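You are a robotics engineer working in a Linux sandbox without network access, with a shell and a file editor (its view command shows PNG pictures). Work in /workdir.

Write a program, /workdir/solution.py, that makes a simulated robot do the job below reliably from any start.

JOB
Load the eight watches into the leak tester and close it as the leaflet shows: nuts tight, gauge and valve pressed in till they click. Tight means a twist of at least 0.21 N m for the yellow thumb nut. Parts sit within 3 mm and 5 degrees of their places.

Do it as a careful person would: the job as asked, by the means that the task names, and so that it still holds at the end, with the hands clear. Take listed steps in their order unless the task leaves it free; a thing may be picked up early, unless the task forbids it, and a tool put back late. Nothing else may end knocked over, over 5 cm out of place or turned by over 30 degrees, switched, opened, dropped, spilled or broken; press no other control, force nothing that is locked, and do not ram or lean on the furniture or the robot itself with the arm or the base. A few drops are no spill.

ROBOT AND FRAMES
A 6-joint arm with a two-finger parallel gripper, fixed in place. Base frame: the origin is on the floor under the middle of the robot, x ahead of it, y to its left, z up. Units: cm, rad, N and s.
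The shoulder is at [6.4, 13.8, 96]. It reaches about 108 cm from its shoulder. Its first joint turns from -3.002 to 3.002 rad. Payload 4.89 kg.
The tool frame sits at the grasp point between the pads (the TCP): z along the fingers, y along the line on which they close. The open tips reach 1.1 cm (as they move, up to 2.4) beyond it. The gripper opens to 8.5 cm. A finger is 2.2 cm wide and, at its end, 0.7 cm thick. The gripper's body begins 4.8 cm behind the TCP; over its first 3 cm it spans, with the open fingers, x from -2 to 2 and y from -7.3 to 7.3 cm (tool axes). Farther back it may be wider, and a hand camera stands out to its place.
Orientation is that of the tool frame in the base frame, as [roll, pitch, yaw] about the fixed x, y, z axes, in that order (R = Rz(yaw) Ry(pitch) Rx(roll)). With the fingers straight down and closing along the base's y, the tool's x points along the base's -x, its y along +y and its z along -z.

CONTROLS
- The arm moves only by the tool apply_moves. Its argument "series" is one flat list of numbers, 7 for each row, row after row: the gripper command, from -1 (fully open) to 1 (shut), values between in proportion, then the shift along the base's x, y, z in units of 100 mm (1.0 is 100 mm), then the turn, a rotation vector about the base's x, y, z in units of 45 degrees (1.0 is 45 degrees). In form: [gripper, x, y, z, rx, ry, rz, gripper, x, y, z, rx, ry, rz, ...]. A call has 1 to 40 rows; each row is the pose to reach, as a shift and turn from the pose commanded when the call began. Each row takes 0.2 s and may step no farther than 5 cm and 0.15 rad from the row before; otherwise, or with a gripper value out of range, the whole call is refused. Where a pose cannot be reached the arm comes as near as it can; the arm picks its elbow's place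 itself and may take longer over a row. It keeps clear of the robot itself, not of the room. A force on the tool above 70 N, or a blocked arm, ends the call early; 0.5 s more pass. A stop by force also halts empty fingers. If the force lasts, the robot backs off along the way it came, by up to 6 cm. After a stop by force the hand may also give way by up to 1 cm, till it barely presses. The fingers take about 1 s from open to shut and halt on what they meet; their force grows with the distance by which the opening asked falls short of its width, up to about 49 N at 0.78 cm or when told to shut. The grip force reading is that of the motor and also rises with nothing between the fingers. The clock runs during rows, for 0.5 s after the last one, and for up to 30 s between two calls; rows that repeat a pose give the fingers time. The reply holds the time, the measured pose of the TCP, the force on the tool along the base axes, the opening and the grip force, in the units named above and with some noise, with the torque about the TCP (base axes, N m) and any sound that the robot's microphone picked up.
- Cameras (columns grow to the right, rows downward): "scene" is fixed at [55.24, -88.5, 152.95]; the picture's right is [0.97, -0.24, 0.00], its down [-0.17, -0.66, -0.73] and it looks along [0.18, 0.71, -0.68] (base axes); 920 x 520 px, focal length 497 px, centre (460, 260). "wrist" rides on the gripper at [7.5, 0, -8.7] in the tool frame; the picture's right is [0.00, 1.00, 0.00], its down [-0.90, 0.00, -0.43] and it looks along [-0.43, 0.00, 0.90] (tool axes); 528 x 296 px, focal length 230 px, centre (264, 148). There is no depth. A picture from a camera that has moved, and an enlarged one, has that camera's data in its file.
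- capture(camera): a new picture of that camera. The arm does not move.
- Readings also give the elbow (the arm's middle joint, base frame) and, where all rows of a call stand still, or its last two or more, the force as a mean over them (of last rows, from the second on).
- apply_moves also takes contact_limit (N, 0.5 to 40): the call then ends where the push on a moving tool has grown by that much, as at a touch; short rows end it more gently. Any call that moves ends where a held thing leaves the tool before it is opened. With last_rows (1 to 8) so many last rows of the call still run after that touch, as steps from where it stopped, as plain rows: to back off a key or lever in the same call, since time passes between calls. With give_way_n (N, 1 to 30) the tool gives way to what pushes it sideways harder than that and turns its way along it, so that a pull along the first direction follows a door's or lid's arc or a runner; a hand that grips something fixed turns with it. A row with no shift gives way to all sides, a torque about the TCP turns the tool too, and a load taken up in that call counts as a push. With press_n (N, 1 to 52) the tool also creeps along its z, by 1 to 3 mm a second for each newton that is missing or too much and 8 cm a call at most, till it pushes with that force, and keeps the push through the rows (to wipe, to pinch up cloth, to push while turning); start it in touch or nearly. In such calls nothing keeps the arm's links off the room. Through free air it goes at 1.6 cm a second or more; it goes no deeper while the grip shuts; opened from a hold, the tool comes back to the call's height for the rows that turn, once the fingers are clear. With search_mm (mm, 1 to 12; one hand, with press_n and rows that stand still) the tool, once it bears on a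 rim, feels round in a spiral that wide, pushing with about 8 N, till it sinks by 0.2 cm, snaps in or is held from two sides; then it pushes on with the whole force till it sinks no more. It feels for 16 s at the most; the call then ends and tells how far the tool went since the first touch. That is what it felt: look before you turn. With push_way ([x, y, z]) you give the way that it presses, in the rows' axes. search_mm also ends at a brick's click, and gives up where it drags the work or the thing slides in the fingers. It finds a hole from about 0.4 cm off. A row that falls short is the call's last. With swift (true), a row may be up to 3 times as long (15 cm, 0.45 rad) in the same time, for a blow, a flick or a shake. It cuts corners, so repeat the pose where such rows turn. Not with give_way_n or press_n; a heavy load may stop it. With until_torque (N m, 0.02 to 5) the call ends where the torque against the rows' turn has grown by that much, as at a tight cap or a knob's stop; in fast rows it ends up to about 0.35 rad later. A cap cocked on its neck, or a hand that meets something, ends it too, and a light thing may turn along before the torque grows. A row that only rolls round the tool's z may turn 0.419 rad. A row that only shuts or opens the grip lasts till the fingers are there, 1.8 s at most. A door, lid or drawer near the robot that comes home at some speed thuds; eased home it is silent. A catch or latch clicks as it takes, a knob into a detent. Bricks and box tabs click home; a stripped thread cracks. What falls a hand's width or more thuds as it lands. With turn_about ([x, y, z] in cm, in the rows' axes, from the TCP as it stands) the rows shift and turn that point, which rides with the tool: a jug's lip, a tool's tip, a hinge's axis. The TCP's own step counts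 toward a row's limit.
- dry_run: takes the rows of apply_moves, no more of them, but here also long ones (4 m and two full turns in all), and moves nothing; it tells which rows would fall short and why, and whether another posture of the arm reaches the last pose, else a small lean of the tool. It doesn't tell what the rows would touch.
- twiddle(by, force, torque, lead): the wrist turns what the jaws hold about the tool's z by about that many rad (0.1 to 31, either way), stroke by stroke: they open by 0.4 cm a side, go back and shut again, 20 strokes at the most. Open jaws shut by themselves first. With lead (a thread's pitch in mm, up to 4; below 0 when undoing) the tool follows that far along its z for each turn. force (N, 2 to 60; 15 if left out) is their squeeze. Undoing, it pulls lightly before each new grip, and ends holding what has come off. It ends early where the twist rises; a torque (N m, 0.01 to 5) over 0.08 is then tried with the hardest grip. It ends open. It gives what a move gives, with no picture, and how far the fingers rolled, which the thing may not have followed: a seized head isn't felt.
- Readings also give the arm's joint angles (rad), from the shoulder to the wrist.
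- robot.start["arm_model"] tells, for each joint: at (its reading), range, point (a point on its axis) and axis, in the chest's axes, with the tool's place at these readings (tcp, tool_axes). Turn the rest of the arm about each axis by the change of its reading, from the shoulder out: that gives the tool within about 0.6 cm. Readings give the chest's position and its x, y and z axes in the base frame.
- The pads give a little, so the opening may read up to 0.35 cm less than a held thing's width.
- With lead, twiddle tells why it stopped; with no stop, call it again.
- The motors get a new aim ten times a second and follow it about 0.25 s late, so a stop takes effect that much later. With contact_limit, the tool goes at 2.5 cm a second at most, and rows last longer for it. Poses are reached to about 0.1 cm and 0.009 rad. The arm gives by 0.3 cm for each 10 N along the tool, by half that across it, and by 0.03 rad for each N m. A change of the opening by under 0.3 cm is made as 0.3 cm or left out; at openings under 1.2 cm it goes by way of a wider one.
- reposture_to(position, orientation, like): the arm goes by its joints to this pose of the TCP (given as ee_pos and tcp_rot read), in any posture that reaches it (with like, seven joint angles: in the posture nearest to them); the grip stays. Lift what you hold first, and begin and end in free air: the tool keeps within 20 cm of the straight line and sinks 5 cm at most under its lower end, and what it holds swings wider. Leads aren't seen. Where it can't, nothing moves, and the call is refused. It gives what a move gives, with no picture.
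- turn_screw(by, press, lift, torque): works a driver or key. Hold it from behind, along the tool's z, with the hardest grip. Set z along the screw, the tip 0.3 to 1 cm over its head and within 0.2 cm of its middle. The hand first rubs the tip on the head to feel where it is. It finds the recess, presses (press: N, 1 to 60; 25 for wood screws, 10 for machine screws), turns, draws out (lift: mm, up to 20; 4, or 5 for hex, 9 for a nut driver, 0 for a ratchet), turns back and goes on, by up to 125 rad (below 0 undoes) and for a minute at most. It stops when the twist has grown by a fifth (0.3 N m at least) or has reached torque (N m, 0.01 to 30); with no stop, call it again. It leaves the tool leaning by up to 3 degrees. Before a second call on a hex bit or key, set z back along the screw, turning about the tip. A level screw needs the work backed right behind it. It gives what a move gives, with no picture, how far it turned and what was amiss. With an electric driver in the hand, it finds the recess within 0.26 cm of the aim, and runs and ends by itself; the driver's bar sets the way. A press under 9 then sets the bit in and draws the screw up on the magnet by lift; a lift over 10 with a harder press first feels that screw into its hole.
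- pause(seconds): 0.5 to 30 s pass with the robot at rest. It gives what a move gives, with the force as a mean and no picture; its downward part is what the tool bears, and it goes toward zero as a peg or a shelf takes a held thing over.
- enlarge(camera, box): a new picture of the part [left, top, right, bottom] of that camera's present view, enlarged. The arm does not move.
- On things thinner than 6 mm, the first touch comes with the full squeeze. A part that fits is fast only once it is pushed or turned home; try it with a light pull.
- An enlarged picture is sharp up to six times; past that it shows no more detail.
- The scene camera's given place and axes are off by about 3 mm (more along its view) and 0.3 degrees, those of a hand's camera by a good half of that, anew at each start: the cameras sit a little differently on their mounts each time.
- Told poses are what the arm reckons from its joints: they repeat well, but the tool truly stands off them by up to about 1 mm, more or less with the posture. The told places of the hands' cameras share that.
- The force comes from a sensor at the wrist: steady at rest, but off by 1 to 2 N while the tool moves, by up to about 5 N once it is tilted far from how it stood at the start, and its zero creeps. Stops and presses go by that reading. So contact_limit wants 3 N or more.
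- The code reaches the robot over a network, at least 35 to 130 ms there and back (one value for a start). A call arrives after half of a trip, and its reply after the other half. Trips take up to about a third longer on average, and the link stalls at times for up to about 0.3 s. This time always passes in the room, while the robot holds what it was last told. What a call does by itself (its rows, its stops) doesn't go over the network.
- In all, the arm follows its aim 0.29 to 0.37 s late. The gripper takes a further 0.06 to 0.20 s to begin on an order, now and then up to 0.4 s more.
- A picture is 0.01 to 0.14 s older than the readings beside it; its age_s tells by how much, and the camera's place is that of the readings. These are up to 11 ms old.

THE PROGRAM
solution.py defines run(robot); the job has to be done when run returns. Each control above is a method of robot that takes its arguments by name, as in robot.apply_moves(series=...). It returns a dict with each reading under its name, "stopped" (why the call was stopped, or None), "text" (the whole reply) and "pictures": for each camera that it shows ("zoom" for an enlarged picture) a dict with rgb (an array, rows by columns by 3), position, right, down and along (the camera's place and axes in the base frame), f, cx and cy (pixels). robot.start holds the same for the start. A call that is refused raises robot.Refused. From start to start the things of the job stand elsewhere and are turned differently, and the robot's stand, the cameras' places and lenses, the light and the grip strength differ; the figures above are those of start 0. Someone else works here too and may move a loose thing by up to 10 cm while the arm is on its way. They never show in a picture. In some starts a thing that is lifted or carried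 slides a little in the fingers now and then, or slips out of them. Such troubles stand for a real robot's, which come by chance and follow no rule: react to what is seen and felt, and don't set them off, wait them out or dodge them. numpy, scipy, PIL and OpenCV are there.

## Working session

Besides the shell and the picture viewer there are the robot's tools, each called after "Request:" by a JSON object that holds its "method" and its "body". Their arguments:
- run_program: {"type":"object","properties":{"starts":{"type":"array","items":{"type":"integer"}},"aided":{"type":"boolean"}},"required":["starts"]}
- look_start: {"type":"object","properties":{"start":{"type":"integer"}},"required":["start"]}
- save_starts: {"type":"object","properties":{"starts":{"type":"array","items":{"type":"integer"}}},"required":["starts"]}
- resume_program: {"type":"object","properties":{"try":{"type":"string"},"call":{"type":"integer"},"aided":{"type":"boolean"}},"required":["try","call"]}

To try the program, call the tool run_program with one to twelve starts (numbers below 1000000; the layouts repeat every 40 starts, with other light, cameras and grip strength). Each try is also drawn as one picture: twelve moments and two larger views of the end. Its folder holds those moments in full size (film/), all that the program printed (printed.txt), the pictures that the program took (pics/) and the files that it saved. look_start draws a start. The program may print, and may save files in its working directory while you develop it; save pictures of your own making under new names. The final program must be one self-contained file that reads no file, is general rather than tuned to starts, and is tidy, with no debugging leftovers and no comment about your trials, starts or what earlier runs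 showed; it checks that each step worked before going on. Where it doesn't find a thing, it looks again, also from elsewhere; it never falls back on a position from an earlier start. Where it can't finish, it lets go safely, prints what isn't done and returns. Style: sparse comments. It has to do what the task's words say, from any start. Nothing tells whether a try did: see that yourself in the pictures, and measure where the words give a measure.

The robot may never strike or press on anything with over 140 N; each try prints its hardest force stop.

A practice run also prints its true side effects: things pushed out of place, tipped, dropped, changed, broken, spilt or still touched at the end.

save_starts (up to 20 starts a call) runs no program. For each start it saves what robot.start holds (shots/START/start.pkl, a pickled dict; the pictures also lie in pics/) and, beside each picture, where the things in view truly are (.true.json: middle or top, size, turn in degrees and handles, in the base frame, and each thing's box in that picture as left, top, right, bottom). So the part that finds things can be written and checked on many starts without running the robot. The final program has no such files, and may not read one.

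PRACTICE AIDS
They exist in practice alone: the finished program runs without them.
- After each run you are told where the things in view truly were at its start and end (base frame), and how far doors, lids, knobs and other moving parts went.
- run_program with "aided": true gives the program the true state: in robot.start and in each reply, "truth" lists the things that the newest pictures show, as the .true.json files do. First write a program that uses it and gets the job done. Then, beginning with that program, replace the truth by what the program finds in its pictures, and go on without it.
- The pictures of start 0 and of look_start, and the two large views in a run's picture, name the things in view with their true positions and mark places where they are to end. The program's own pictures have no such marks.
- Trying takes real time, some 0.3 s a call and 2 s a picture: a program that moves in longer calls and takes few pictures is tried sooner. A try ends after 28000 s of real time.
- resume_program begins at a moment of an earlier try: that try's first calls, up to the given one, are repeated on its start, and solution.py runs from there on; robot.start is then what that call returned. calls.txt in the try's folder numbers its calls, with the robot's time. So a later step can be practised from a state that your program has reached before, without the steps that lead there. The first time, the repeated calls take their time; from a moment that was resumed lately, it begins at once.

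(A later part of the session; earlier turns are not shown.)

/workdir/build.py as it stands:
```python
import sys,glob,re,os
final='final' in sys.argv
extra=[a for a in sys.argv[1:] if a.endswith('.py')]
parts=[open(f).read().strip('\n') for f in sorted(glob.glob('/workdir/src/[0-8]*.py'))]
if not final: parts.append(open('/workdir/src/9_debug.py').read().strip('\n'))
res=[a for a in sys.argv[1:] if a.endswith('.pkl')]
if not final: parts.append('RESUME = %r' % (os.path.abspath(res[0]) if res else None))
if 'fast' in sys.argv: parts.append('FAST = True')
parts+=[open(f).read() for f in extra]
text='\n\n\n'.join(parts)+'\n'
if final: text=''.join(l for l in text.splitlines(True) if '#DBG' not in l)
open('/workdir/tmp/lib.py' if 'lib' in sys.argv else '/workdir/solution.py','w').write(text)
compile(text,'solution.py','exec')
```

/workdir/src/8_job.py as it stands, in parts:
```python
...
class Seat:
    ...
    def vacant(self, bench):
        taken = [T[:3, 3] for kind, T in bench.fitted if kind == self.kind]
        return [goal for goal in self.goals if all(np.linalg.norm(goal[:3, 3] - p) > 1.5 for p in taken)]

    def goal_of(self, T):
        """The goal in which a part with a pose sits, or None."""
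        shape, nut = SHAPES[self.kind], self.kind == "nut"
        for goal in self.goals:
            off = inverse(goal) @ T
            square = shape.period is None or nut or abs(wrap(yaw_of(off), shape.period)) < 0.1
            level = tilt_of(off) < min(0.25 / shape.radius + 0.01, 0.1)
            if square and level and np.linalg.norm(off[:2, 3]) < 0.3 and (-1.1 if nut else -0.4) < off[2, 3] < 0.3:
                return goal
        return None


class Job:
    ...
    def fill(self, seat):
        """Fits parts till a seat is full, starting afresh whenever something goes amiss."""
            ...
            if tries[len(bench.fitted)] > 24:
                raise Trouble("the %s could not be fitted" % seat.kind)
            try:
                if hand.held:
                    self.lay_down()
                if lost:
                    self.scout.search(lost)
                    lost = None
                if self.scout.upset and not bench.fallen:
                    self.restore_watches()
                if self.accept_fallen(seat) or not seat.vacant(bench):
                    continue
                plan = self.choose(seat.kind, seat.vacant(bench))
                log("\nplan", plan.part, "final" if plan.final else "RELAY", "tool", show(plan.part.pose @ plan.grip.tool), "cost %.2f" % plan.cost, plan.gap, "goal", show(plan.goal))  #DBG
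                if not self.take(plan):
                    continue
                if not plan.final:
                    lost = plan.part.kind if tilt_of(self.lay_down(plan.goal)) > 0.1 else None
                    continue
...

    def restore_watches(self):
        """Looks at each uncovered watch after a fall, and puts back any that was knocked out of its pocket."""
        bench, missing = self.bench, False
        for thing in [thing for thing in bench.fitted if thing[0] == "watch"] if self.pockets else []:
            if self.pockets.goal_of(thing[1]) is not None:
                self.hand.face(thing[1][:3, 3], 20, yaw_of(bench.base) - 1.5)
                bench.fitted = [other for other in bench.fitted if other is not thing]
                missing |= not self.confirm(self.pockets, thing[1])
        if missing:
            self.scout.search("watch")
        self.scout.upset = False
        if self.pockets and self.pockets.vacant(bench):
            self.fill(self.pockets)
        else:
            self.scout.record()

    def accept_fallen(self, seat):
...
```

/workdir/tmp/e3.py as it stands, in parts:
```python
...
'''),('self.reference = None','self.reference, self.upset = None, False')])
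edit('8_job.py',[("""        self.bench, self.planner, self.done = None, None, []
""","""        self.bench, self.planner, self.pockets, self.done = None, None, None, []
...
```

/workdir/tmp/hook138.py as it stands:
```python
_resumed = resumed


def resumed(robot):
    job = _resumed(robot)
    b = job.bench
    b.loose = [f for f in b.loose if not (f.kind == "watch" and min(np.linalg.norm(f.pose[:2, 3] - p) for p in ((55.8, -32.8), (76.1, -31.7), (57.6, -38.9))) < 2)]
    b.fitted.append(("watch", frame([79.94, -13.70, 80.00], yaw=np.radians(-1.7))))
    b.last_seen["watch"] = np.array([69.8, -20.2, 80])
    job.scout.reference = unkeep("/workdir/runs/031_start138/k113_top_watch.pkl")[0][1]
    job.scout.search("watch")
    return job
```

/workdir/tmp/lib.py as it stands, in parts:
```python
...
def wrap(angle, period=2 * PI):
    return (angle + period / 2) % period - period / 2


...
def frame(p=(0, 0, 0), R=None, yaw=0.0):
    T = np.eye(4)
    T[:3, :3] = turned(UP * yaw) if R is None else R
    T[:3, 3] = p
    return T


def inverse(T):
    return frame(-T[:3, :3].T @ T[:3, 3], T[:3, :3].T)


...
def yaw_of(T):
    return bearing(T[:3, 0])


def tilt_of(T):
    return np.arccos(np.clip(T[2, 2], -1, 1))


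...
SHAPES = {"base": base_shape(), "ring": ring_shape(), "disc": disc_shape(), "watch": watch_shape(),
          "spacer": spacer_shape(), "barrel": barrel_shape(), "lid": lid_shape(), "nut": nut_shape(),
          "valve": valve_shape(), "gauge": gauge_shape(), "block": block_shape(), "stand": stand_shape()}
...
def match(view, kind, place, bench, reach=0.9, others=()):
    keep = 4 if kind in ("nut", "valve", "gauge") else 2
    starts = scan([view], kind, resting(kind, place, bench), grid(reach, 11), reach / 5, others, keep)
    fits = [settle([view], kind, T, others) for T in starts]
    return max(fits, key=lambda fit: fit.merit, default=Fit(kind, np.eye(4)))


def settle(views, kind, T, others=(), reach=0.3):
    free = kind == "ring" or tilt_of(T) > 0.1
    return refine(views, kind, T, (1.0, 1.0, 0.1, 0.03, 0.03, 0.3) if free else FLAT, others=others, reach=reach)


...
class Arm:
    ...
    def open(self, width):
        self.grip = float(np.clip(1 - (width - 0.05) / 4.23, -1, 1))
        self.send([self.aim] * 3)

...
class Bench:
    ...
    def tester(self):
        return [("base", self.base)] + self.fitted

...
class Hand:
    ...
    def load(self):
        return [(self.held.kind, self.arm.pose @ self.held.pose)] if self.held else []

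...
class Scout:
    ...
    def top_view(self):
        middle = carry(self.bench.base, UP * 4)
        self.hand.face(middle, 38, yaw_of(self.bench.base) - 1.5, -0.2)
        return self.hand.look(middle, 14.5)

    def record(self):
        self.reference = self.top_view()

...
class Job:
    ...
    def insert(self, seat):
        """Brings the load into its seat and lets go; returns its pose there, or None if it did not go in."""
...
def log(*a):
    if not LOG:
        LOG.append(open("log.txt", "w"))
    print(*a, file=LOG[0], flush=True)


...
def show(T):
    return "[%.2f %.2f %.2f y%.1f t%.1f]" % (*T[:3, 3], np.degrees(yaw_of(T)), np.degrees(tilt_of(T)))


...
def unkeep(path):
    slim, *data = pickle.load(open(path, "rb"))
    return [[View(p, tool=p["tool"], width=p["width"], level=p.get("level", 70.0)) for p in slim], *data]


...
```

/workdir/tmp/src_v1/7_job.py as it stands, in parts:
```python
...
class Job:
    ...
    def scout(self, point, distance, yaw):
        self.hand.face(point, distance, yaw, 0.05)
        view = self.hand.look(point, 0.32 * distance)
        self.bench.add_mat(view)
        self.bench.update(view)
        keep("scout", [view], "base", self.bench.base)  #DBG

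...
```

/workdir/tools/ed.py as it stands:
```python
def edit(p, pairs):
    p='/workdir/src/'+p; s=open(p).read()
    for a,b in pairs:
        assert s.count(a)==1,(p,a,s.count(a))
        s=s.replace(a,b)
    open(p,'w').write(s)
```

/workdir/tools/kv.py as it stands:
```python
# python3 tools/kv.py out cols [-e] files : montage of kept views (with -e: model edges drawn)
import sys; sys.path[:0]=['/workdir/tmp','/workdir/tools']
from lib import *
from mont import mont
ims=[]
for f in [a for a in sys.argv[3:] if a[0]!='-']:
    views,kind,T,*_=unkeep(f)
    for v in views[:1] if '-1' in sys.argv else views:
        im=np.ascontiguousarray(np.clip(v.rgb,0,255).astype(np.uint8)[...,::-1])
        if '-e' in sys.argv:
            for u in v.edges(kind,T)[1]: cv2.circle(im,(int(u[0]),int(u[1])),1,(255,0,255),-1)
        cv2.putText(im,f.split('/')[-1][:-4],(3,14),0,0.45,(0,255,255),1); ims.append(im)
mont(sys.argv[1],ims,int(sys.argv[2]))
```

```bash
cd /workdir && python3 - <<'EOF'
import re,glob,collections
import numpy as np
d=collections.defaultdict(list)
for f in glob.glob('runs/02[0-9]_*/log.txt')+glob.glob('runs/03*_*/log.txt'):
    for l in open(f):
        m=re.match(r'(placed|tightened \w+) (\w+)\[.*\] s([\d.]+) c([\d.]+) n(\d+) \[([-\d.]+) ([-\d.]+) ([-\d.]+) y([-\d.]+) t([-\d.]+)\]',l)
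        if m: d[m[2]].append((float(m[10]),float(m[8]),float(m[3]),f))
for k,v in d.items():
    t=np.array([x[0] for x in v])
    print(k,len(v),np.percentile(t,[50,90,99,100]).round(1),[ (x[0],x[1],x[2],x[3][5:-8]) for x in sorted(v)[-5:]])
EOF
```

```text
ring 51 [0.6 0.7 0.9 0.9] [(0.7, -0.03, 0.89, '029_start98'), (0.7, -0.02, 0.93, '031_start124'), (0.8, -0.13, 0.89, '026_start47'), (0.9, -0.11, 0.9, '029_start92'), (0.9, -0.09, 0.92, '029_start80')]
disc 96 [0.1 0.2 0.3 0.4] [(0.2, 0.03, 0.9, '031_start120'), (0.2, 0.03, 0.93, '029_start87'), (0.3, 0.01, 0.94, '031_start129'), (0.3, 0.05, 0.94, '029_start80'), (0.4, 0.05, 0.94, '029_start80')]
watch 418 [ 0.7  2.6  4.8 10.7] [(4.9, -0.07, 0.95, '028_start85'), (5.6, 0.18, 0.99, '031_start138'), (5.7, 0.09, 0.93, '023_start44'), (8.3, -0.4, 0.43, '024_start47'), (10.7, -0.81, 0.48, '031_start132')]
spacer 95 [0.4 0.9 1.3 1.8] [(1.1, -0.09, 0.98, '025_start49'), (1.1, 0.02, 0.97, '031_start138'), (1.2, -0.03, 0.94, '029_start97'), (1.3, 0.01, 0.98, '021_start50'), (1.8, -0.03, 0.92, '025_start53')]
barrel 47 [0.1 0.3 0.8 0.9] [(0.3, 0.01, 0.7, '029_start93'), (0.3, 0.02, 0.75, '029_start98'), (0.4, -0.0, 0.73, '026_start47'), (0.7, -0.09, 0.73, '029_start92'), (0.9, -0.16, 0.63, '020_start41')]
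lid 46 [0.2 0.4 0.6 0.7] [(0.4, 0.06, 0.89, '029_start98'), (0.5, 0.01, 0.82, '029_start99'), (0.5, 0.02, 0.84, '025_start52'), (0.5, 0.03, 0.88, '029_start97'), (0.7, 0.03, 0.84, '026_start55')]
nut 331 [0.2 0.4 0.7 1. ] [(0.6, 0.03, 0.91, '025_start53'), (0.7, -0.02, 0.97, '025_start45'), (0.8, -0.05, 0.95, '029_start99'), (0.8, 0.02, 0.93, '026_start47'), (1.0, 0.04, 0.95, '029_start84')]
valve 44 [0.5 2.  3.6 4. ] [(2.1, 0.59, 0.95, '028_start56'), (2.3, 0.01, 0.89, '031_start120'), (2.7, 0.04, 0.92, '029_start99'), (3.1, 0.04, 0.91, '029_start98'), (4.0, 0.07, 0.93, '026_start54')]
gauge 43 [0.2 0.3 0.3 0.3] [(0.3, 0.11, 0.95, '029_start84'), (0.3, 0.16, 0.93, '020_start48'), (0.3, 0.16, 0.94, '028_start81'), (0.3, 0.17, 0.96, '029_start98'), (0.3, 0.19, 0.97, '029_start91')]
```

```bash
cd /workdir && python3 build.py lib && ls runs/031_start138 | grep placed_watch; python3 tools/kv.py tmp/a.png 3 runs/031_start138/k10[0-9]_placed_watch.pkl runs/031_start138/k113_top_watch.pkl; grep -h "^lowered" -A1 runs/029_*/log.txt | grep -v move | head -0; python3 - <<'EOF'
import re,glob
import numpy as np
rows=[]
for f in glob.glob('/workdir/runs/02[5-9]_*/log.txt'):
    last=None
    for l in open(f):
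        m=re.match(r'lowered \[([-\d.]+) ([-\d.]+) ([-\d.]+)',l)
        if m: last=[float(x) for x in m.groups()]
        m=re.match(r'placed watch\[.*\] s([\d.]+) c([\d.]+) n(\d+) \[([-\d.]+) ([-\d.]+) ([-\d.]+) y([-\d.]+) t([-\d.]+)\]',l)
        if m: rows.append(last+[float(m[i]) for i in (4,5,6,7,8,1)])
r=np.array(rows)
print(len(r)); 
for name,k in zip("lx ly lz px py pz yaw tilt s".split(),range(9)): print(name,np.percentile(r[:,k],[0,1,10,50,90,99,100]).round(2))
print(r[r[:,7]>3.5])
EOF
```

```text
k048_placed_watch.pkl
k059_placed_watch.pkl
k064_placed_watch.pkl
k069_placed_watch.pkl
k109_placed_watch.pkl
284
lx [-0.09 -0.08 -0.05 -0.01  0.03  0.06  0.08]
ly [-0.09 -0.07 -0.04  0.    0.05  0.08  0.11]
lz [-0.13 -0.1  -0.02  0.08  0.18  0.22  0.23]
px [-0.12 -0.11 -0.08 -0.02  0.05  0.08  0.11]
py [-0.15 -0.11 -0.06  0.01  0.06  0.11  0.15]
pz [-0.23 -0.21 -0.12 -0.04  0.02  0.06  0.08]
yaw [-2.4  -1.52 -0.8  -0.1   0.6   1.32  1.9 ]
tilt [0.   0.1  0.2  0.7  2.57 3.82 4.9 ]
s [0.83 0.84 0.88 0.94 0.97 0.99 1.  ]
[[-0.03  0.06  0.07 -0.04  0.03 -0.08  0.7   3.8   0.91]
 [ 0.03  0.05  0.14 -0.06 -0.07 -0.1  -0.4   4.2   0.9 ]
 [-0.06 -0.02  0.01 -0.02 -0.07 -0.11 -0.4   3.9   0.89]
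 [ 0.02  0.03  0.2  -0.01  0.   -0.07 -0.1   4.9   0.95]]
```

View /workdir/tmp/a.png

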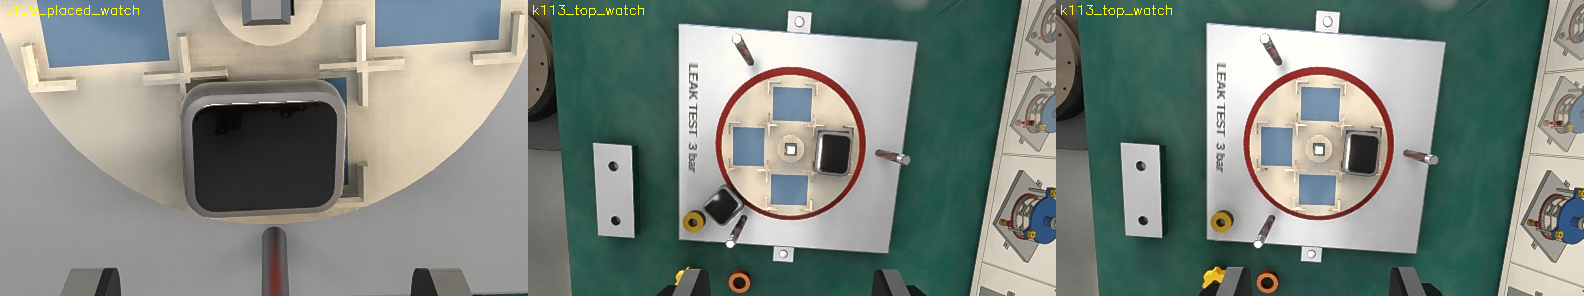

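```bash
cd /workdir && cat src/2_vision.py
```

```text
class View:
    """A picture with its camera; mount is the hand camera's offset from its given place."""

    def __init__(self, picture, mount=None, gain=1.0, tool=None, width=8.5, level=70.0):
        self.rgb, self.level = (picture["rgb"] * gain).astype(np.float32), level
        self.size = np.array(self.rgb.shape[1::-1])
        self.f, self.centre = picture["f"], np.array([picture["cx"], picture["cy"]])
        axes = np.column_stack([picture[k] for k in ("right", "down", "along")])
        self.given = frame(picture["position"], Rotation.from_matrix(axes).as_matrix())
        self.tool, self.hand = tool, hand_boxes(width)
        self.cache = {}
        self.remount(np.eye(4) if mount is None else mount)

    def remount(self, mount):
        self.pose = self.given @ mount
        self.eye = self.pose[:3, 3]

    def project(self, points):
        q = (points - self.eye) @ self.pose[:3, :3]
        return q[..., :2] / np.maximum(q[..., 2:], 0.5) * self.f + self.centre

    def scale(self, point):
        return self.f / max((point - self.eye) @ self.pose[:3, 2], 1.0)

    def inside(self, uv, border=3):
        return ((uv > border) & (uv < self.size - border)).all(-1)

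    def sample(self, image, uv):
        at = (uv.reshape(-1, uv.shape[-2], 2) - 0.5).astype(np.float32)
        return cv2.remap(image, at, None, cv2.INTER_LINEAR).reshape(uv.shape[:-1] + image.shape[2:])

    def behind_hand(self, points):
        if self.tool is None:
            return np.zeros(len(points), bool)
        local = carry(inverse(self.tool), points)[:, None]
        d = carry(inverse(self.tool), self.eye) - local + 1e-9
        boxes = self.hand[:-2]
        ta, tb = (boxes[:, 0] - 0.05 - local) / d, (boxes[:, 1] + 0.05 - local) / d
        enter, leave = np.minimum(ta, tb).max(2), np.maximum(ta, tb).min(2)
        return (np.minimum(leave, 1) > np.maximum(enter, 0)).any(1)

    def sees(self, points, others=()):
        seen = self.inside(self.project(points)) & ~self.behind_hand(points)
        for kind, T in others:
            back = inverse(T)
            seen &= ~SHAPES[kind].hides(carry(back, points), carry(back, self.eye), 0.06)
        return seen

    def edges(self, kind, T, others=()):
        shape, eye = SHAPES[kind], carry(inverse(T), self.eye)
        P, tangent = shape.facing(eye)
        free = ~shape.hides(P, eye, -0.04)
        P, tangent = P[free], tangent[free]
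        if shape.skin is not None:
            P, tangent = (np.vstack(pair) for pair in zip((P, tangent), shape.silhouette(eye)))
        P, tangent = carry(T, P), tangent @ T[:3, :3].T
        seen = self.sees(P, others)
        P, tangent = P[seen], tangent[seen]
        uv = self.project(P)
        along = unit(self.project(P + 0.01 * tangent) - uv)
        return P, uv, np.stack([-along[:, 1], along[:, 0]], 1)

    def grain(self, blur):
        """Edge direction (as a doubled angle) times a saturating edge strength."""
        blur = 2 ** (round(2 * np.log2(max(blur, 1.0))) / 2)
        if blur not in self.cache:
            smooth = cv2.GaussianBlur(self.rgb, (0, 0), blur)
            gx, gy = (cv2.Sobel(smooth, -1, *d) * blur / 8 for d in ((1, 0), (0, 1)))
            xx, xy, yy = (gx * gx).sum(2), (gx * gy).sum(2), (gy * gy).sum(2)
            floor = 2 * np.sqrt(np.median(xx + yy)) + 3
            self.cache[blur] = np.dstack([xx - yy, 2 * xy]) / (xx + yy + floor ** 2)[..., None]
        return self.cache[blur]

    def strength(self, uv, normal, blur):
        doubled = np.stack([normal[:, 0] ** 2 - normal[:, 1] ** 2, 2 * normal.prod(1)], 1)
        return (self.sample(self.grain(blur), uv) * doubled).sum(-1)

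    def offsets(self, uv, normal, reach):
        """How far along each normal the nearest clear edge lies, and whether there is one."""
        if "smooth" not in self.cache:
            self.cache["smooth"] = cv2.GaussianBlur(self.rgb, (0, 0), 0.7)
        s = np.arange(-reach - 1.5, reach + 1.6, 0.5)
        line = uv[:, None] + s[:, None] * normal[:, None]
        side = normal[:, None, ::-1] * [1, -1]
        profile = sum(self.sample(self.cache["smooth"], line + k * side) for k in (-1, 0, 1)) / 3
        g, s = np.linalg.norm(profile[:, 2:] - profile[:, :-2], axis=2), s[1:-1]
        before, mid, after = g[:, :-2], g[:, 1:-1], g[:, 2:]
        peaks = mid * ((mid >= before) & (mid > after))
        at = np.arange(len(g)), (peaks / (peaks + 12) * np.exp(-(s[1:-1] / reach) ** 2 / 2)).argmax(1)
        shift = (before[at] - after[at]) / np.minimum(before[at] - 2 * mid[at] + after[at], -1e-6) / 4
        found = s[1:-1][at[1]] + shift
        clear = self.strength(uv + found[:, None] * normal, normal, 1.0) > 0.12
        return found, clear & (peaks[at] > 2)

    def slopes(self, P, normal):
        """How far each edge moves along its normal for a shift of its point."""
        q = (P - self.eye) @ self.pose[:3, :3]
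        local = np.column_stack([normal, -(normal * q[:, :2]).sum(1) / q[:, 2]]) * self.f / q[:, 2:]
        return local @ self.pose[:3, :3].T

    def mask(self, name):
        if name not in self.cache:
            hue, sat, value = cv2.split(cv2.cvtColor(cv2.GaussianBlur(self.rgb, (0, 0), 0.8), cv2.COLOR_RGB2HSV))
            mat = (hue > 125) & (hue < 192) & (sat > 0.2)
            level = self.level = np.median(value[mat]) if mat.mean() > 0.25 else self.level
            masks = {"mat": mat, "bare": ~mat,
                     "red": ((hue > 340) | (hue < 15)) & (sat > 0.42) & (value > 25),
                     "orange": (hue > 15) & (hue < 39) & (sat > 0.5) & (value > 40),
                     "gold": (hue > 36) & (hue < 72) & (sat > 0.3) & (value > 35),
                     "brass": (hue > 22) & (hue < 110) & (sat > 0.25),
                     "blue": (hue > 198) & (hue < 245) & (sat > 0.45) & (value > 30),
                     "white": (sat < 0.25) & (value > min(1.15 * level, 150)),
                     "cream": ~mat & (sat < 0.45) & (value > min(level, 130)),
                     "pale": (sat < 0.33) & (value > 0.9 * level), "dark": value < 1.1 * level,
                     "grey": (sat < 0.33) | (value < 0.45 * level)}
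            self.cache.update({k: m.astype(np.float32) for k, m in masks.items()})
        return self.cache[name]

    def uncovered(self, things):
        free = np.ones(self.rgb.shape[:2], np.float32)
        pieces = [carry(T, piece) for kind, T in things for piece in SHAPES[kind].pieces]
        if self.tool is not None:
            pieces += [carry(self.tool, box_corners(box)) for box in self.hand[[0, 1, 2, 4, 5, 6]]]
        for piece in pieces:
            uv = self.project(piece)
            if abs(uv).max() < 2e4:
                cv2.fillConvexPoly(free, cv2.convexHull(uv.astype(np.int32)), 0)
        return cv2.erode(free, np.ones((5, 5), np.uint8))

    def plan(self, image, z, step):
        """An image redrawn as seen from above at height z, with the place of each cell."""
        corners = np.array([[0, 0], [1, 0], [0, 1], [1, 1]]) * self.size
        rays = np.column_stack([(corners - self.centre) / self.f, np.ones(4)]) @ self.pose[:3, :3].T
        ground = self.eye[:2] + rays[:, :2] / np.maximum(-rays[:, 2:], 0.15) * (self.eye[2] - z)
        low, high = np.clip(ground.min(0), -30, 125), np.clip(ground.max(0), -30, 125)
        low[1], high[1] = np.clip([ground[:, 1].min(), ground[:, 1].max()], -120, 120)
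        x, y = np.meshgrid(*(np.arange(a - step, b + step, step) for a, b in zip(low, high)), indexing="ij")
        places = np.dstack([x, y, np.full_like(x, z)])
        return self.sample(image, self.project(places)), places


class Fit:
    """A part's pose with the share of its edges (support) and colours that agree."""

    def __init__(self, kind, pose, support=0.0, colour=0.0, seen=0, rank=0.0):
        self.kind, self.pose, self.support, self.colour, self.seen = kind, pose, support, colour, seen
        self.rank, self.scale, self.inspected, self.barred = rank, 0.0, False, []

    @property
    def middle(self):
        return SHAPES[self.kind].middle(self.pose)

    @property
    def merit(self):
        return self.support * min(1.0, self.colour / 0.8) * min(1.0, self.seen / 30)

    @property
    def evidence(self):
        return (self.merit - 0.4) * self.seen ** 0.3
    #DBG
    def __repr__(self):  #DBG
        return "%s%s s%.2f c%.2f n%d" % (self.kind, show(self.pose), self.support, self.colour, self.seen)  #DBG


FLAT = (1.0, 1.0, 0.02, 0.003, 0.003, 0.3)
LEVEL = (1.0, 1.0, 0.5, 0.003, 0.003, 0.3)
LOOSE = (1.0, 1.0, 0.3, 0.1, 0.1, 0.3)
FREE = (1.0, 1.0, 1.0, 0.3, 0.3, 0.3)


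def grid(reach, count, first=(1, 0, 0), second=(0, 1, 0)):
    a, b = np.meshgrid(*[np.linspace(-reach, reach, count)] * 2)
    return np.outer(a, first) + np.outer(b, second)


def scan(views, kind, poses, shifts, step, others=(), keep=1):
    results = []
    for T in poses:
        scores = []
        for view in views:
            P, _, normal = view.edges(kind, T, others)
            if len(P) >= 10:
                thin = slice(None, None, len(P) * len(views) // 150 + 1)
                blur = 0.55 * step * view.scale(T[:3, 3])
                scores.append(view.strength(view.project(P[thin] + shifts[:, None]), normal[thin], blur).mean(1))
        if scores:
            score = np.sum(scores, 0)
            results.append((score.max(), shifted(T, shifts[score.argmax()])))
    return [T for _, T in sorted(results, key=lambda r: -r[0])[:keep]]


def refine(views, kind, T, spread=FLAT, others=(), reach=0.25):
    """Pulls a pose onto the edges; spread is how far it may shift and turn along each axis."""
    pivot = SHAPES[kind].middle(T)
    start, x, prior = T, np.zeros(6), np.diag(np.array(spread, float) ** -2)
    for share in (1.0, 0.6, 0.3, 0.15, 0.1):
        rows, gaps, widths = [], [], []
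        for view in views:
            P, uv, normal = view.edges(kind, T, others)
            if len(P):
                width = np.clip(share * reach * view.scale(pivot), 1.5, 25)
                gap, found = view.offsets(uv, normal, width)
                slope = view.slopes(P, normal)[found]
                rows.append(np.hstack([slope, np.cross(P[found] - pivot - x[:3], slope)]))
                gaps.append(gap[found])
                widths.append(np.full(found.sum(), max(0.5, width / 4)))
        if sum(map(len, gaps)) < 8:
            return Fit(kind, T)
        x = x + robust_step(np.vstack(rows), np.concatenate(gaps), np.concatenate(widths), prior, x)
        T = shifted(about(pivot, x[3:]) @ start, x[:3])
    return judge(views, kind, T, others)


def robust_step(rows, gaps, widths, prior, x):
    step = np.zeros(len(x))
    for _ in range(6):
        weight = min(1.0, 60 / len(gaps)) / (widths ** 2 + (gaps - rows @ step) ** 2)
        step = np.linalg.solve(rows.T * weight @ rows + prior, rows.T * weight @ gaps - prior @ x)
    return step


def judge(views, kind, T, others=()):
    hits, colours, shape = [], [], SHAPES[kind]
    for view in views:
        _, uv, normal = view.edges(kind, T, others)
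        if len(uv):
            slack = max(0.8, 0.035 * view.scale(T[:3, 3]))
            gap, found = view.offsets(uv, normal, 2 * slack)
            hits += list(found & (abs(gap) < slack))
        eye = carry(inverse(T), view.eye)
        for name, P, face in shape.paint:
            P = carry(T, P[((unit(eye - P) * face).sum(1) > 0.3) & ~shape.hides(P, eye, -0.04)])
            P = P[view.sees(P, others)]
            if len(P):
                colours += list(view.sample(view.mask(name), view.project(P)))
    return Fit(kind, T, np.mean(hits) if hits else 0.0, np.mean(colours) if colours else 1.0, len(hits))


# Tilt, height of the stem's tip, and the distance from there to the bulk, of parts on their side.
LYING = {"valve": [(1.446, 0.66, 3.1)], "gauge": [(0.835, 0.24, 2.6), (1.59, 2.25, 2.8)]}


def lying(spot, yaw, tilt, height, middle):
    R = turned(UP * yaw) @ turned([0, tilt, 0])
    return frame(spot + UP * height - R[:, 2] * [middle, middle, 0], R)


def resting(kind, place, bench):
    shape, spot = SHAPES[kind], np.array([place[0], place[1], bench])
    count = 1 if shape.period is None else int(np.ceil(shape.period * max(shape.radius, 3) / 0.7))
    poses = [frame(spot, yaw=k * (shape.period or 0) / count) for k in range(count)]
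    if kind == "ring":
        poses.append(frame(spot + UP * 1.3))
    if kind in ("nut", "valve", "gauge"):
        poses += [overturned(kind, T) for T in poses]
    return poses + [lying(spot, a, *way) for a in np.arange(24) * PI / 12 for way in LYING.get(kind, ())]


def match(view, kind, place, bench, reach=0.9, others=()):
    keep = 4 if kind in ("nut", "valve", "gauge") else 2
    starts = scan([view], kind, resting(kind, place, bench), grid(reach, 11), reach / 5, others, keep)
    fits = [settle([view], kind, T, others) for T in starts]
    return max(fits, key=lambda fit: fit.merit, default=Fit(kind, np.eye(4)))


def settle(views, kind, T, others=(), reach=0.3):
    free = kind == "ring" or tilt_of(T) > 0.1
    return refine(views, kind, T, (1.0, 1.0, 0.1, 0.03, 0.03, 0.3) if free else FLAT, others=others, reach=reach)


def refit(views, kind, T, others=(), measured=False):
    """The best fit near a pose at rest; a pose measured from several sides is kept while it fits."""
    fits = [settle(views, kind, T, others, reach) for reach in (0.1, 0.3)]
    if measured and fits[0].support > 0.6:
        return fits[0]
    if max(fit.merit for fit in fits) < 0.88:
        spins = [about(fits[0].middle, UP * k * 0.25 / SHAPES[kind].radius) @ T for k in range(-6, 7)]
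        starts = scan(views[:1], kind, spins, grid(0.75, 11), 0.15, others, keep=2)
        fits += [settle(views, kind, S, others, 0.15) for S in starts]
    return max(fits, key=lambda fit: fit.support if measured else fit.merit)


def orientations(kind):
    step = PI / 20 if kind in LARGE else PI / 10
    steepest = PI / 2 if kind in ("spacer", "barrel") else 1.3 if kind in LARGE else PI
    spins = np.arange(0.0, SHAPES[kind].period or step, step)
    for tilt in np.arange(0.0, steepest + 0.01, step):
        count = max(1, round(2 * PI * np.sin(tilt) / step))
        for towards, spin in product(np.arange(count) * 2 * PI / count, spins):
            yield turned(heading(towards) * tilt) @ turned(UP * spin)


def polish(views, kind, T, others, reach):
    T = refine(views, kind, T, FREE, others, reach).pose
    return refine(views, kind, T, FREE, others, 0.2)


def lookalikes(views, fit, others):
    heights = {WAISTS[fit.kind], SHAPES[fit.kind].height / 2} if fit.kind in SMALL else ()
    return [polish(views, fit.kind, overturned(fit.kind, fit.pose, height), others, 0.5) for height in heights]


def locate(views, kind, middle, others):
    """Fits of a part that lies in any way about a point, apart from the known ones."""
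    step, count = (1.1, 9) if kind in LARGE else (0.45, 7)
    shifts = np.vstack([grid(step * (count - 1) / 2, count) + UP * step * k for k in range(-2, 3)])
    for T in (T for other, T in others if other == kind):
        shifts = shifts[np.linalg.norm(middle + shifts - SHAPES[kind].middle(T), axis=1) > 0.9]
    poses = (frame(middle - R[:, 2] * SHAPES[kind].height / 2, R) for R in orientations(kind))
    fits = [polish(views, kind, T, others, step) for T in scan(views, kind, poses, shifts, step, keep=14)]
    for fit in sorted(fits, key=lambda fit: -fit.support)[:3] if kind in SMALL else []:
        fits += lookalikes(views, fit, others)
        level = about(fit.middle, np.cross(fit.pose[:3, 2], UP) * np.sign(fit.pose[2, 2])) @ fit.pose
        for T, reach in product((level, shifted(level, -UP * 0.3)), (0.2, 0.4)):
            fits.append(polish(views, kind, refine(views, kind, T, LEVEL, others, reach).pose, others, 0.15))
    return fits


def blobs(mask, places, least, most):
    step = places[1, 0, 0] - places[0, 0, 0]
    mask = cv2.morphologyEx(mask.astype(np.uint8), cv2.MORPH_OPEN, np.ones((3, 3)))
    mask = cv2.morphologyEx(mask, cv2.MORPH_CLOSE, np.ones((5, 5)))
    circles = map(cv2.minEnclosingCircle, cv2.findContours(mask, cv2.RETR_EXTERNAL, cv2.CHAIN_APPROX_SIMPLE)[0])
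    return [places[0, 0] + [row * step, column * step, 0]
            for (column, row), radius in sorted(circles, key=lambda c: -c[1]) if least < radius * step < most]


def changed(view, before, places):
    """Where two pictures from the same standpoint differ, on a plan, whatever their exposure."""
    now, then = (cv2.GaussianBlur(v.sample(v.rgb, v.project(places)), (0, 0), 1.0) for v in (view, before))
    for k in range(3):
        levels = [np.percentile(image[..., k], np.arange(10, 81, 5)) for image in (then, now)]
        then[..., k] = np.polyval(np.polyfit(*levels, 1), then[..., k])
    ceiling = np.minimum(then.max((0, 1)), now.max((0, 1)))
    now, then = np.minimum(now, ceiling), np.minimum(then, ceiling)
    low, high = cv2.erode(then, np.ones((3, 3))), cv2.dilate(then, np.ones((3, 3)))
    return (np.maximum(now - high, low - now) > 6 + 0.05 * then).any(2)


def placed(views, kind, goal, others):
    turns = np.arange(8) * PI / 28 if kind == "nut" else [0.0]
    starts = scan(views[:1], kind, [goal @ frame(yaw=a) for a in turns], grid(0.8, 9, UP, 0 * UP), 0.15, others, keep=2)
    fits = [refine(views, kind, T, LOOSE, others=others, reach=reach) for T in [goal] + starts for reach in (0.1, 0.35)]
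    return max(fits, key=lambda fit: fit.support)


def crown_side(view, T):
    """1 if a watch has its crown on its +x side, else -1; the camera faces one of its long sides."""
    side = np.sign(carry(inverse(T), view.eye)[0])
    y, z = np.meshgrid(np.linspace(0.25, 1.15, 21), np.linspace(0.45, 0.75, 7))
    patch = view.sample(view.rgb, view.project(carry(T, np.dstack([side * (1.65 + 0 * y), side * y, z]))))
    flanks = np.stack([patch[:, :4].mean(1), patch[:, -4:].mean(1)])
    contrast = np.linalg.norm(patch[:, 8:13].mean(1) - flanks, axis=2).min(0).mean()
    log("crown %.1f side %d" % (contrast, side))  #DBG
    return side if contrast > 13 else -side


# Colour, height, and the radii between which the colour is present and absent.
CUES = {"base": ("bare", 1.6, (0, 10.5), (16, 18)), "ring": ("red", 1.6, (6.8, 7.8), (0, 5.5)),
        "lid": ("blue", 1.3, (0, 7.2), (7.8, 9.5)), "disc": ("bare", 0.4, (0, 6.2), (6.8, 7.8)),
        "block": ("bare", 1.8, (0, 2.4), (5.6, 6.4)), "nut": ("gold", 1.5, (0.5, 1.3), (2.2, 2.8)),
        "spacer": ("orange", 0.9, (0.6, 1.2), (1.9, 2.4)), "valve": ("red", 1.2, (0, 0.8), (1.7, 2.6)),
        "watch": ("grey", 0.8, (0, 1.6), (2.7, 3.3)), "gauge": ("bare", 2.4, (0, 1.8), (3.4, 4.0)),
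        "barrel": (None, 7.0, (6.9, 7.4), (7.7, 8.2))}


def seeds(view, kind, bench, unknown):
    colour, height, present, absent = CUES[kind]
    step = 0.5 if kind in ("base", "lid") else 0.25
    image = view.mask(colour) if colour else np.log(view.rgb[..., 0] + 15)
    layers, places = view.plan(np.dstack([image * unknown, unknown]), bench + height, step)
    n = int(max(present[1], absent[1]) / step) + 1
    r = np.hypot(*np.mgrid[-n:n + 1, -n:n + 1]) * step

    def mean(low, high):
        kernel = ((r >= low) & (r <= high)).astype(np.float32)
        total, share = cv2.split(cv2.filter2D(layers, -1, kernel / kernel.sum(), borderType=cv2.BORDER_CONSTANT))
        return total / np.maximum(share, 0.05), share

    score, share = mean(*present)
    if colour:
        score = (score - mean(*absent)[0]) * (share > 0.7)
    else:
        score = 8 * (score - np.maximum(mean(*absent)[0], mean(6.1, 6.6)[0])) * (share > 0.6)
    found = []
    while len(found) < (10 if kind == "watch" else 5) and score.max() > 0.4:
        place = places[np.unravel_index(score.argmax(), score.shape)]
        found.append((place, min(score.max(), 1.0)))
        score[np.linalg.norm(places - place, axis=2) < max(present[1], 2.5)] = 0
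    return found


def calibrate(views, base):
    """The hand camera's mount and the base's pose that fit all views of the base together."""
    mount, x = np.eye(4), np.zeros(10)
    prior = np.diag(np.array([0.3, 0.3, 0.3, 0.005, 0.005, 0.005, 1.0, 1.0, 0.1, 0.05]) ** -2)
    start = base
    for reach in (0.6, 0.45, 0.3, 0.2, 0.1, 0.07, 0.07):
        rows, gaps, widths = [], [], []
        for view in views:
            view.remount(mount)
            P, uv, normal = view.edges("base", base)
            width = max(1.5, reach * view.scale(base[:3, 3]))
            gap, found = view.offsets(uv, normal, width)
            P, slope, axes = P[found], view.slopes(P, normal)[found], view.pose[:3, :3]
            rows.append(np.hstack([-slope @ axes, -np.cross(P - view.eye, slope) @ axes,
                                   slope, np.cross(P - base[:3, 3], slope)[:, 2:]]))
            gaps.append(gap[found])
            widths.append(np.full(found.sum(), max(0.4, width / 4)))
        x = x + robust_step(np.vstack(rows), np.concatenate(gaps), np.concatenate(widths), prior / 8, x)
        mount = frame(x[:3], turned(x[3:6]))
        base = frame(start[:3, 3] + x[6:9], yaw=yaw_of(start) + x[9])
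    for view in views:
        view.remount(mount)
    log("calibration", np.round(x, 4), [judge([v], "base", base) for v in views])  #DBG
    return mount, base
```

```bash
cd /workdir && cat > tmp/t19.py <<'EOF'
import sys,pickle,glob
sys.path.insert(0,'/workdir/tmp')
import lib
from lib import *
lib.log=lambda *a:None
s=pickle.load(open('/workdir/runs/031_start138/c342.pkl','rb'))
fitted=s['bench']['fitted']; base=s['bench']['base']
disc=[T for k,T in fitted if k=='disc'][-1]
print('assumed',show(disc))
for f in ['k093_top_watch','k100_top_watch','k113_top_watch','k109_placed_watch']:
    views=unkeep('/workdir/runs/031_start138/%s.pkl'%f)[0]
    for v in views:
        others=[('base',base)]+[('watch',frame([79.94,-13.70,80.00],yaw=np.radians(-1.7)))]*(f[1:4] in('113','109'))
        print(f,[settle([v],'disc',disc,others,r) for r in (0.1,0.3,0.6)])
EOF
python3 tmp/t19.py; grep -n "disc" runs/031_start138/log.txt | tail -5 | cut -c1-200; grep -n '"disc"' src/1_shapes.py
```

```text
assumed [76.04 -13.59 79.60 y-1.7 t0.1]
k093_top_watch [disc[75.98 -13.54 79.60 y3.2 t0.1] s0.99 c1.00 n193, disc[75.98 -13.54 79.60 y3.2 t0.1] s0.99 c1.00 n193, disc[75.98 -13.54 79.60 y3.2 t0.1] s0.99 c1.00 n193]
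k093_top_watch [disc[76.11 -13.67 79.59 y-0.5 t0.1] s0.41 c1.00 n190, disc[76.11 -13.69 79.59 y-0.5 t0.1] s0.39 c1.00 n190, disc[76.10 -13.77 79.60 y-0.5 t0.1] s0.39 c1.00 n190]
k100_top_watch [disc[75.95 -13.54 79.60 y3.3 t0.1] s0.99 c1.00 n193, disc[75.95 -13.54 79.60 y3.3 t0.1] s0.99 c1.00 n193, disc[75.95 -13.54 79.60 y3.3 t0.1] s0.99 c1.00 n193]
k100_top_watch [disc[76.11 -13.67 79.59 y-0.5 t0.1] s0.41 c1.00 n190, disc[76.11 -13.69 79.59 y-0.5 t0.1] s0.39 c1.00 n190, disc[76.10 -13.77 79.60 y-0.5 t0.1] s0.39 c1.00 n190]
k113_top_watch [disc[75.95 -13.53 79.60 y1.8 t0.1] s0.99 c1.00 n176, disc[75.95 -13.53 79.60 y1.8 t0.1] s0.99 c1.00 n176, disc[75.95 -13.53 79.60 y1.8 t0.1] s0.99 c1.00 n176]
k113_top_watch [disc[75.94 -13.50 79.60 y1.8 t0.1] s0.99 c1.00 n176, disc[75.94 -13.50 79.60 y1.8 t0.1] s0.99 c1.00 n176, disc[75.94 -13.50 79.60 y1.8 t0.1] s0.99 c1.00 n176]
k109_placed_watch [disc[75.97 -13.49 79.58 y-3.0 t0.5] s0.70 c1.00 n57, disc[75.98 -13.49 79.58 y1.7 t0.6] s0.97 c1.00 n62, disc[75.97 -13.49 79.58 y1.7 t0.5] s0.97 c1.00 n62]
378:TESTDROP disc
379:SLIPPED disc [75.95 -13.49 86.70 y-0.2 t0.1] 596.9 4.08 0.1 
380:SEARCH disc 1
389:INSPECT [ 76.  -13.5  80.8] 1 disc[76.03 -13.57 79.60 y-1.6 t0.1] s0.94 c1.00 n576 TRUTH []
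390:placed disc[76.04 -13.58 79.62 y-1.7 t0.0] s0.95 c1.00 n307 [0.07 -0.02 0.04 y-1.5 t0.0]
299:SHAPES = {"base": base_shape(), "ring": ring_shape(), "disc": disc_shape(), "watch": watch_shape(),
302:LARGE, SMALL = ("ring", "disc", "lid", "block", "barrel"), ("nut", "spacer", "valve", "gauge", "watch")
```

```bash
cd /workdir && cp -r src tmp/src_v8 && python3 - <<'EOF'
import sys
sys.path.insert(0,'tools')
from ed import edit
edit('8_job.py',[
('''        shape, nut = SHAPES[self.kind], self.kind == "nut"
        for goal in self.goals:
            off = inverse(goal) @ T
            square = shape.period is None or nut or abs(wrap(yaw_of(off), shape.period)) < 0.1
            level = tilt_of(off) < min(0.25 / shape.radius + 0.01, 0.1)
            if square and level and np.linalg.norm(off[:2, 3]) < 0.3 and (-1.1 if nut else -0.4) < off[2, 3] < 0.3:
                return goal
''','''        shape, nut = SHAPES[self.kind], self.kind == "nut"
        tilt, high = (0.07, 0.14) if self.kind == "watch" else (min(0.25 / shape.radius + 0.01, 0.1), 0.3)
        for goal in self.goals:
            off = inverse(goal) @ T
            square = shape.period is None or nut or abs(wrap(yaw_of(off), shape.period)) < 0.1
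            down = tilt_of(off) < tilt and (-1.1 if nut else -0.4) < off[2, 3] < high
            if square and down and np.linalg.norm(off[:2, 3]) < 0.3:
                return goal
'''),
('''                if self.scout.upset and not bench.fallen:
                    self.restore_watches()
''','''                if self.pockets:
                    self.follow_disc(self.scout.upset or tries[len(bench.fitted)] > 1)
                if self.scout.upset and not bench.fallen:
                    self.restore_watches()
'''),
('''    def restore_watches(self):
''','''    def follow_disc(self, afresh):
        """A knock can turn the uppermost disc on its post, and the pockets with it."""
        bench, views = self.bench, [self.scout.top_view() if afresh else self.scout.reference]
        k = max(k for k, (kind, _) in enumerate(bench.fitted) if kind == "disc")
        was, others = bench.fitted[k][1], bench.tester[:1] + bench.fitted[k + 1:] + bench.known
        fit = max((settle(views, "disc", was, others, reach) for reach in (0.2, 0.6)), key=lambda fit: fit.support)
        move = fit.pose @ inverse(was)
        log("disc now", afresh, fit, show(inverse(was) @ fit.pose))  #DBG
        if fit.support > 0.75 and abs(yaw_of(move)) > 0.015:
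            bench.fitted[k:] = [(kind, move @ T) for kind, T in bench.fitted[k:]]
            self.pockets.goals = [move @ T for T in self.pockets.goals]

    def restore_watches(self):
'''),
('''        self.scout.upset = False
        if self.pockets and self.pockets.vacant(bench):
            self.fill(self.pockets)
        else:
            self.scout.record()
''','''        self.scout.upset = False
        self.scout.record()
        if self.pockets:
            self.fill(self.pockets)
'''),
])
EOF
python3 - <<'EOF'
s=open('/workdir/tmp/hook138.py').read()
s+='''

_steps = Job.steps
Job.steps = lambda self: _steps(self)[:7]
'''
open('/workdir/tmp/hook138.py','w').write(s)
EOF
python3 build.py tmp/hook138.py fast runs/031_start138/c342.pkl && python3 tools/lint.py | tail -5
```

```text
unused top ['run']
Fit unused (['__repr__'], set())
Counted unused (['__getattr__'], {'now'})
2432 lines; docstrings 70 comments 8 longest 249 over120 13 triple blank 0
```

```bash
cd /workdir && python3 - <<'EOF'
import sys
sys.path.insert(0,'tools')
from ed import edit
edit('8_job.py',[
('''        if fit.support > 0.75 and abs(yaw_of(move)) > 0.015:
            bench.fitted[k:] = [(kind, move @ T) for kind, T in bench.fitted[k:]]
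''','''        if fit.support > 0.75 and fit.seen > 80 and abs(yaw_of(move)) > 0.015:
            bench.fitted[k:] = [(kind, move @ T if kind in ("disc", "watch") else T) for kind, T in bench.fitted[k:]]
'''),
])
EOF
python3 build.py tmp/hook138.py fast runs/031_start138/c342.pkl
```

```text
(no output)
```

Request:
{"method": "resume_program", "body": {"try": "031_start138", "call": 453}}

```text
start 138: the program ran to its end; ended at 1362 s after 153 calls; force stops 0; side effects: none; picture: runs/032_start138/film.png
truly, at the start (base frame, cm): red sealing ring middle [83.1, 30.0, 75.5], turned -29.0 degrees; clear pressure barrel middle [86.7, 7.1, 77.5], turned -95.0 degrees; blue pressure lid middle [83.2, -47.1, 75.7], turned 3.0 degrees; carousel disc middle [62.7, 27.1, 74.8], turned -90.0 degrees; orange spacer middle [60.5, -8.3, 74.6], turned 68.0 degrees; sealed grey watch middle [55.9, -33.3, 74.5], turned 148.0 degrees; sealed grey watch middle [78.9, -70.7, 74.5], turned 128.0 degrees; sealed grey watch middle [58.9, -58.0, 74.5], turned -86.0 degrees; sealed grey watch middle [57.2, -50.5, 74.5], turned -98.0 degrees; carousel disc middle [58.9, 11.1, 74.8], turned -166.0 degrees; orange spacer middle [71.1, -29.3, 74.6], turned -173.0 degrees; sealed grey watch middle [83.9, -30.3, 74.5], turned 159.0 degrees; sealed grey watch middle [76.1, -31.6, 74.5], turned 10.0 degrees; sealed grey watch middle [68.4, -44.0, 74.5], turned -71.0 degrees; sealed grey watch middle [67.5, -53.2, 74.5], turned -82.0 degrees; yellow thumb nut middle [55.6, -69.1, 74.9], turned -38.0 degrees
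truly, at the end (base frame, cm): red sealing ring middle [76.0, -13.5, 75.8], turned -73.0 degrees; clear pressure barrel middle [86.7, 7.1, 77.5], turned -95.0 degrees; blue pressure lid middle [83.2, -47.1, 75.7], turned 3.0 degrees; carousel disc middle [76.0, -13.5, 80.4], turned -88.0 degrees; sealed grey watch middle [69.3, -20.0, 76.4], turned 138.0 degrees; sealed grey watch middle [78.9, -70.7, 74.5], turned 128.0 degrees; sealed grey watch middle [72.1, -13.6, 77.8], turned 180.0 degrees; sealed grey watch middle [57.2, -50.5, 74.5], turned -98.0 degrees; carousel disc middle [76.0, -13.5, 77.6], turned 180.0 degrees; orange spacer middle [71.1, -29.3, 74.6], turned -173.0 degrees; sealed grey watch middle [79.9, -13.7, 80.7], turned -2.0 degrees; sealed grey watch middle [76.0, -17.4, 77.8], turned -90.0 degrees; yellow thumb nut middle [55.6, -69.1, 74.9], turned -38.0 degrees; yellow thumb nut middle [65.4, -29.4, 74.9], turned -162.0 degrees; yellow thumb nut middle [76.8, -60.3, 74.9], turned 166.0 degrees; pressure gauge middle [63.4, -37.1, 75.8], turned 23.0 degrees
Stopped: no watch could be found or reached. Not done: upper watches, upper spacer.
```

```bash
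cd /workdir && grep -v "^  move" runs/032_start138/log.txt | cut -c1-200 | head -60; grep -c "^  move" runs/032_start138/log.txt
```

```text
SEARCH watch 1
changes [[69.6, -20.0, 77.0]]
INSPECT [ 69.5 -20.1  76.5] 5 watch[69.35 -20.01 75.87 y137.9 t7.4] s0.95 c0.95 n256 TRUTH []

===== upper watches call 355 time 938.3 cpu 9
disc now True disc[75.95 -13.50 79.60 y1.8 t0.1] s0.99 c1.00 n175 [-0.09 0.09 0.01 y3.4 t0.0]
forget watch[69.35 -20.01 75.87 y137.9 t7.4] s0.95 c0.95 n256
DRAG watch[69.35 -20.01 75.87 y137.9 t7.4] s0.95 c0.95 n256 [-2.82842712  2.82842712  0.        ]
SEARCH watch 1
changes [[69.5, -19.9, 77.0]]
INSPECT [ 69.5 -20.   76.5] 5 watch[69.37 -20.02 75.86 y137.9 t8.0] s0.90 c0.93 n255 TRUTH []
forget watch[69.37 -20.02 75.86 y137.9 t8.0] s0.90 c0.93 n255
DRAG watch[69.37 -20.02 75.86 y137.9 t8.0] s0.90 c0.93 n255 [-3.69551813  1.53073373  0.        ]
SEARCH watch 1
changes [[69.6, -20.0, 77.0]]
INSPECT [ 69.5 -20.1  76.5] 5 watch[69.35 -20.03 75.88 y137.4 t7.9] s0.90 c0.97 n256 TRUTH []
forget watch[69.35 -20.03 75.88 y137.4 t7.9] s0.90 c0.97 n256
DRAG watch[69.35 -20.03 75.88 y137.4 t7.9] s0.90 c0.97 n256 [-7.34788079e-16 -4.00000000e+00  0.00000000e+00]
SEARCH watch 1
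changes [[69.5, -19.9, 77.0]]
INSPECT [ 69.4 -20.   76.5] 5 watch[69.33 -20.02 75.85 y137.8 t8.2] s0.91 c0.93 n257 TRUTH []
forget watch[69.33 -20.02 75.85 y137.8 t8.2] s0.91 c0.93 n257
DRAG watch[69.33 -20.02 75.85 y137.8 t8.2] s0.91 c0.93 n257 [-2.82842712  2.82842712  0.        ]
SEARCH watch 1
changes [[69.6, -19.9, 77.0]]
INSPECT [ 69.5 -20.   76.5] 5 watch[69.35 -20.01 75.87 y137.7 t8.1] s0.91 c0.93 n256 TRUTH []
forget watch[69.35 -20.01 75.87 y137.7 t8.1] s0.91 c0.93 n256
DRAG watch[69.35 -20.01 75.87 y137.7 t8.1] s0.91 c0.93 n256 [-3.69551813  1.53073373  0.        ]
SEARCH watch 1
changes [[69.6, -19.9, 77.0]]
INSPECT [ 69.5 -20.   76.5] 5 watch[69.34 -20.01 75.85 y137.7 t7.8] s0.90 c0.93 n254 TRUTH []
forget watch[69.34 -20.01 75.85 y137.7 t7.8] s0.90 c0.93 n254
DRAG watch[69.34 -20.01 75.85 y137.7 t7.8] s0.90 c0.93 n254 [-7.34788079e-16 -4.00000000e+00  0.00000000e+00]
SEARCH watch 1
changes [[69.5, -19.9, 77.0]]
INSPECT [ 69.4 -20.   76.5] 5 watch[69.35 -20.02 75.87 y137.0 t7.7] s0.91 c0.96 n256 TRUTH []
forget watch[69.35 -20.02 75.87 y137.0 t7.7] s0.91 c0.96 n256
DRAG watch[69.35 -20.02 75.87 y137.0 t7.7] s0.91 c0.96 n256 [-2.82842712  2.82842712  0.        ]
SEARCH watch 1
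changes [[69.6, -20.0, 77.0]]
INSPECT [ 69.5 -20.2  76.3] 5 watch[69.34 -20.02 75.87 y137.5 t7.5] s0.92 c0.96 n256 TRUTH []
forget watch[69.34 -20.02 75.87 y137.5 t7.5] s0.92 c0.96 n256
DRAG watch[69.34 -20.02 75.87 y137.5 t7.5] s0.92 c0.96 n256 [-3.69551813  1.53073373  0.        ]
SEARCH watch 1
changes [[69.5, -20.0, 77.0]]
INSPECT [ 69.5 -20.1  76.5] 5 watch[69.33 -20.02 75.86 y137.4 t7.4] s0.94 c0.95 n256 TRUTH []
Traceback (most recent call last):
  File "solution.py", line 2301, in run
    step()
    ~~~~^^
  File "solution.py", line 2230, in load_watches
    self.fill(self.pockets)
    ~~~~~~~~~^^^^^^^^^^^^^^
  File "solution.py", line 2057, in fill
    plan = self.choose(seat.kind, seat.vacant(bench))
  File "solution.py", line 1923, in choose
    raise Trouble("no %s could be found or reached" % kind)
<run_path>.Trouble: no watch could be found or reached

115
```

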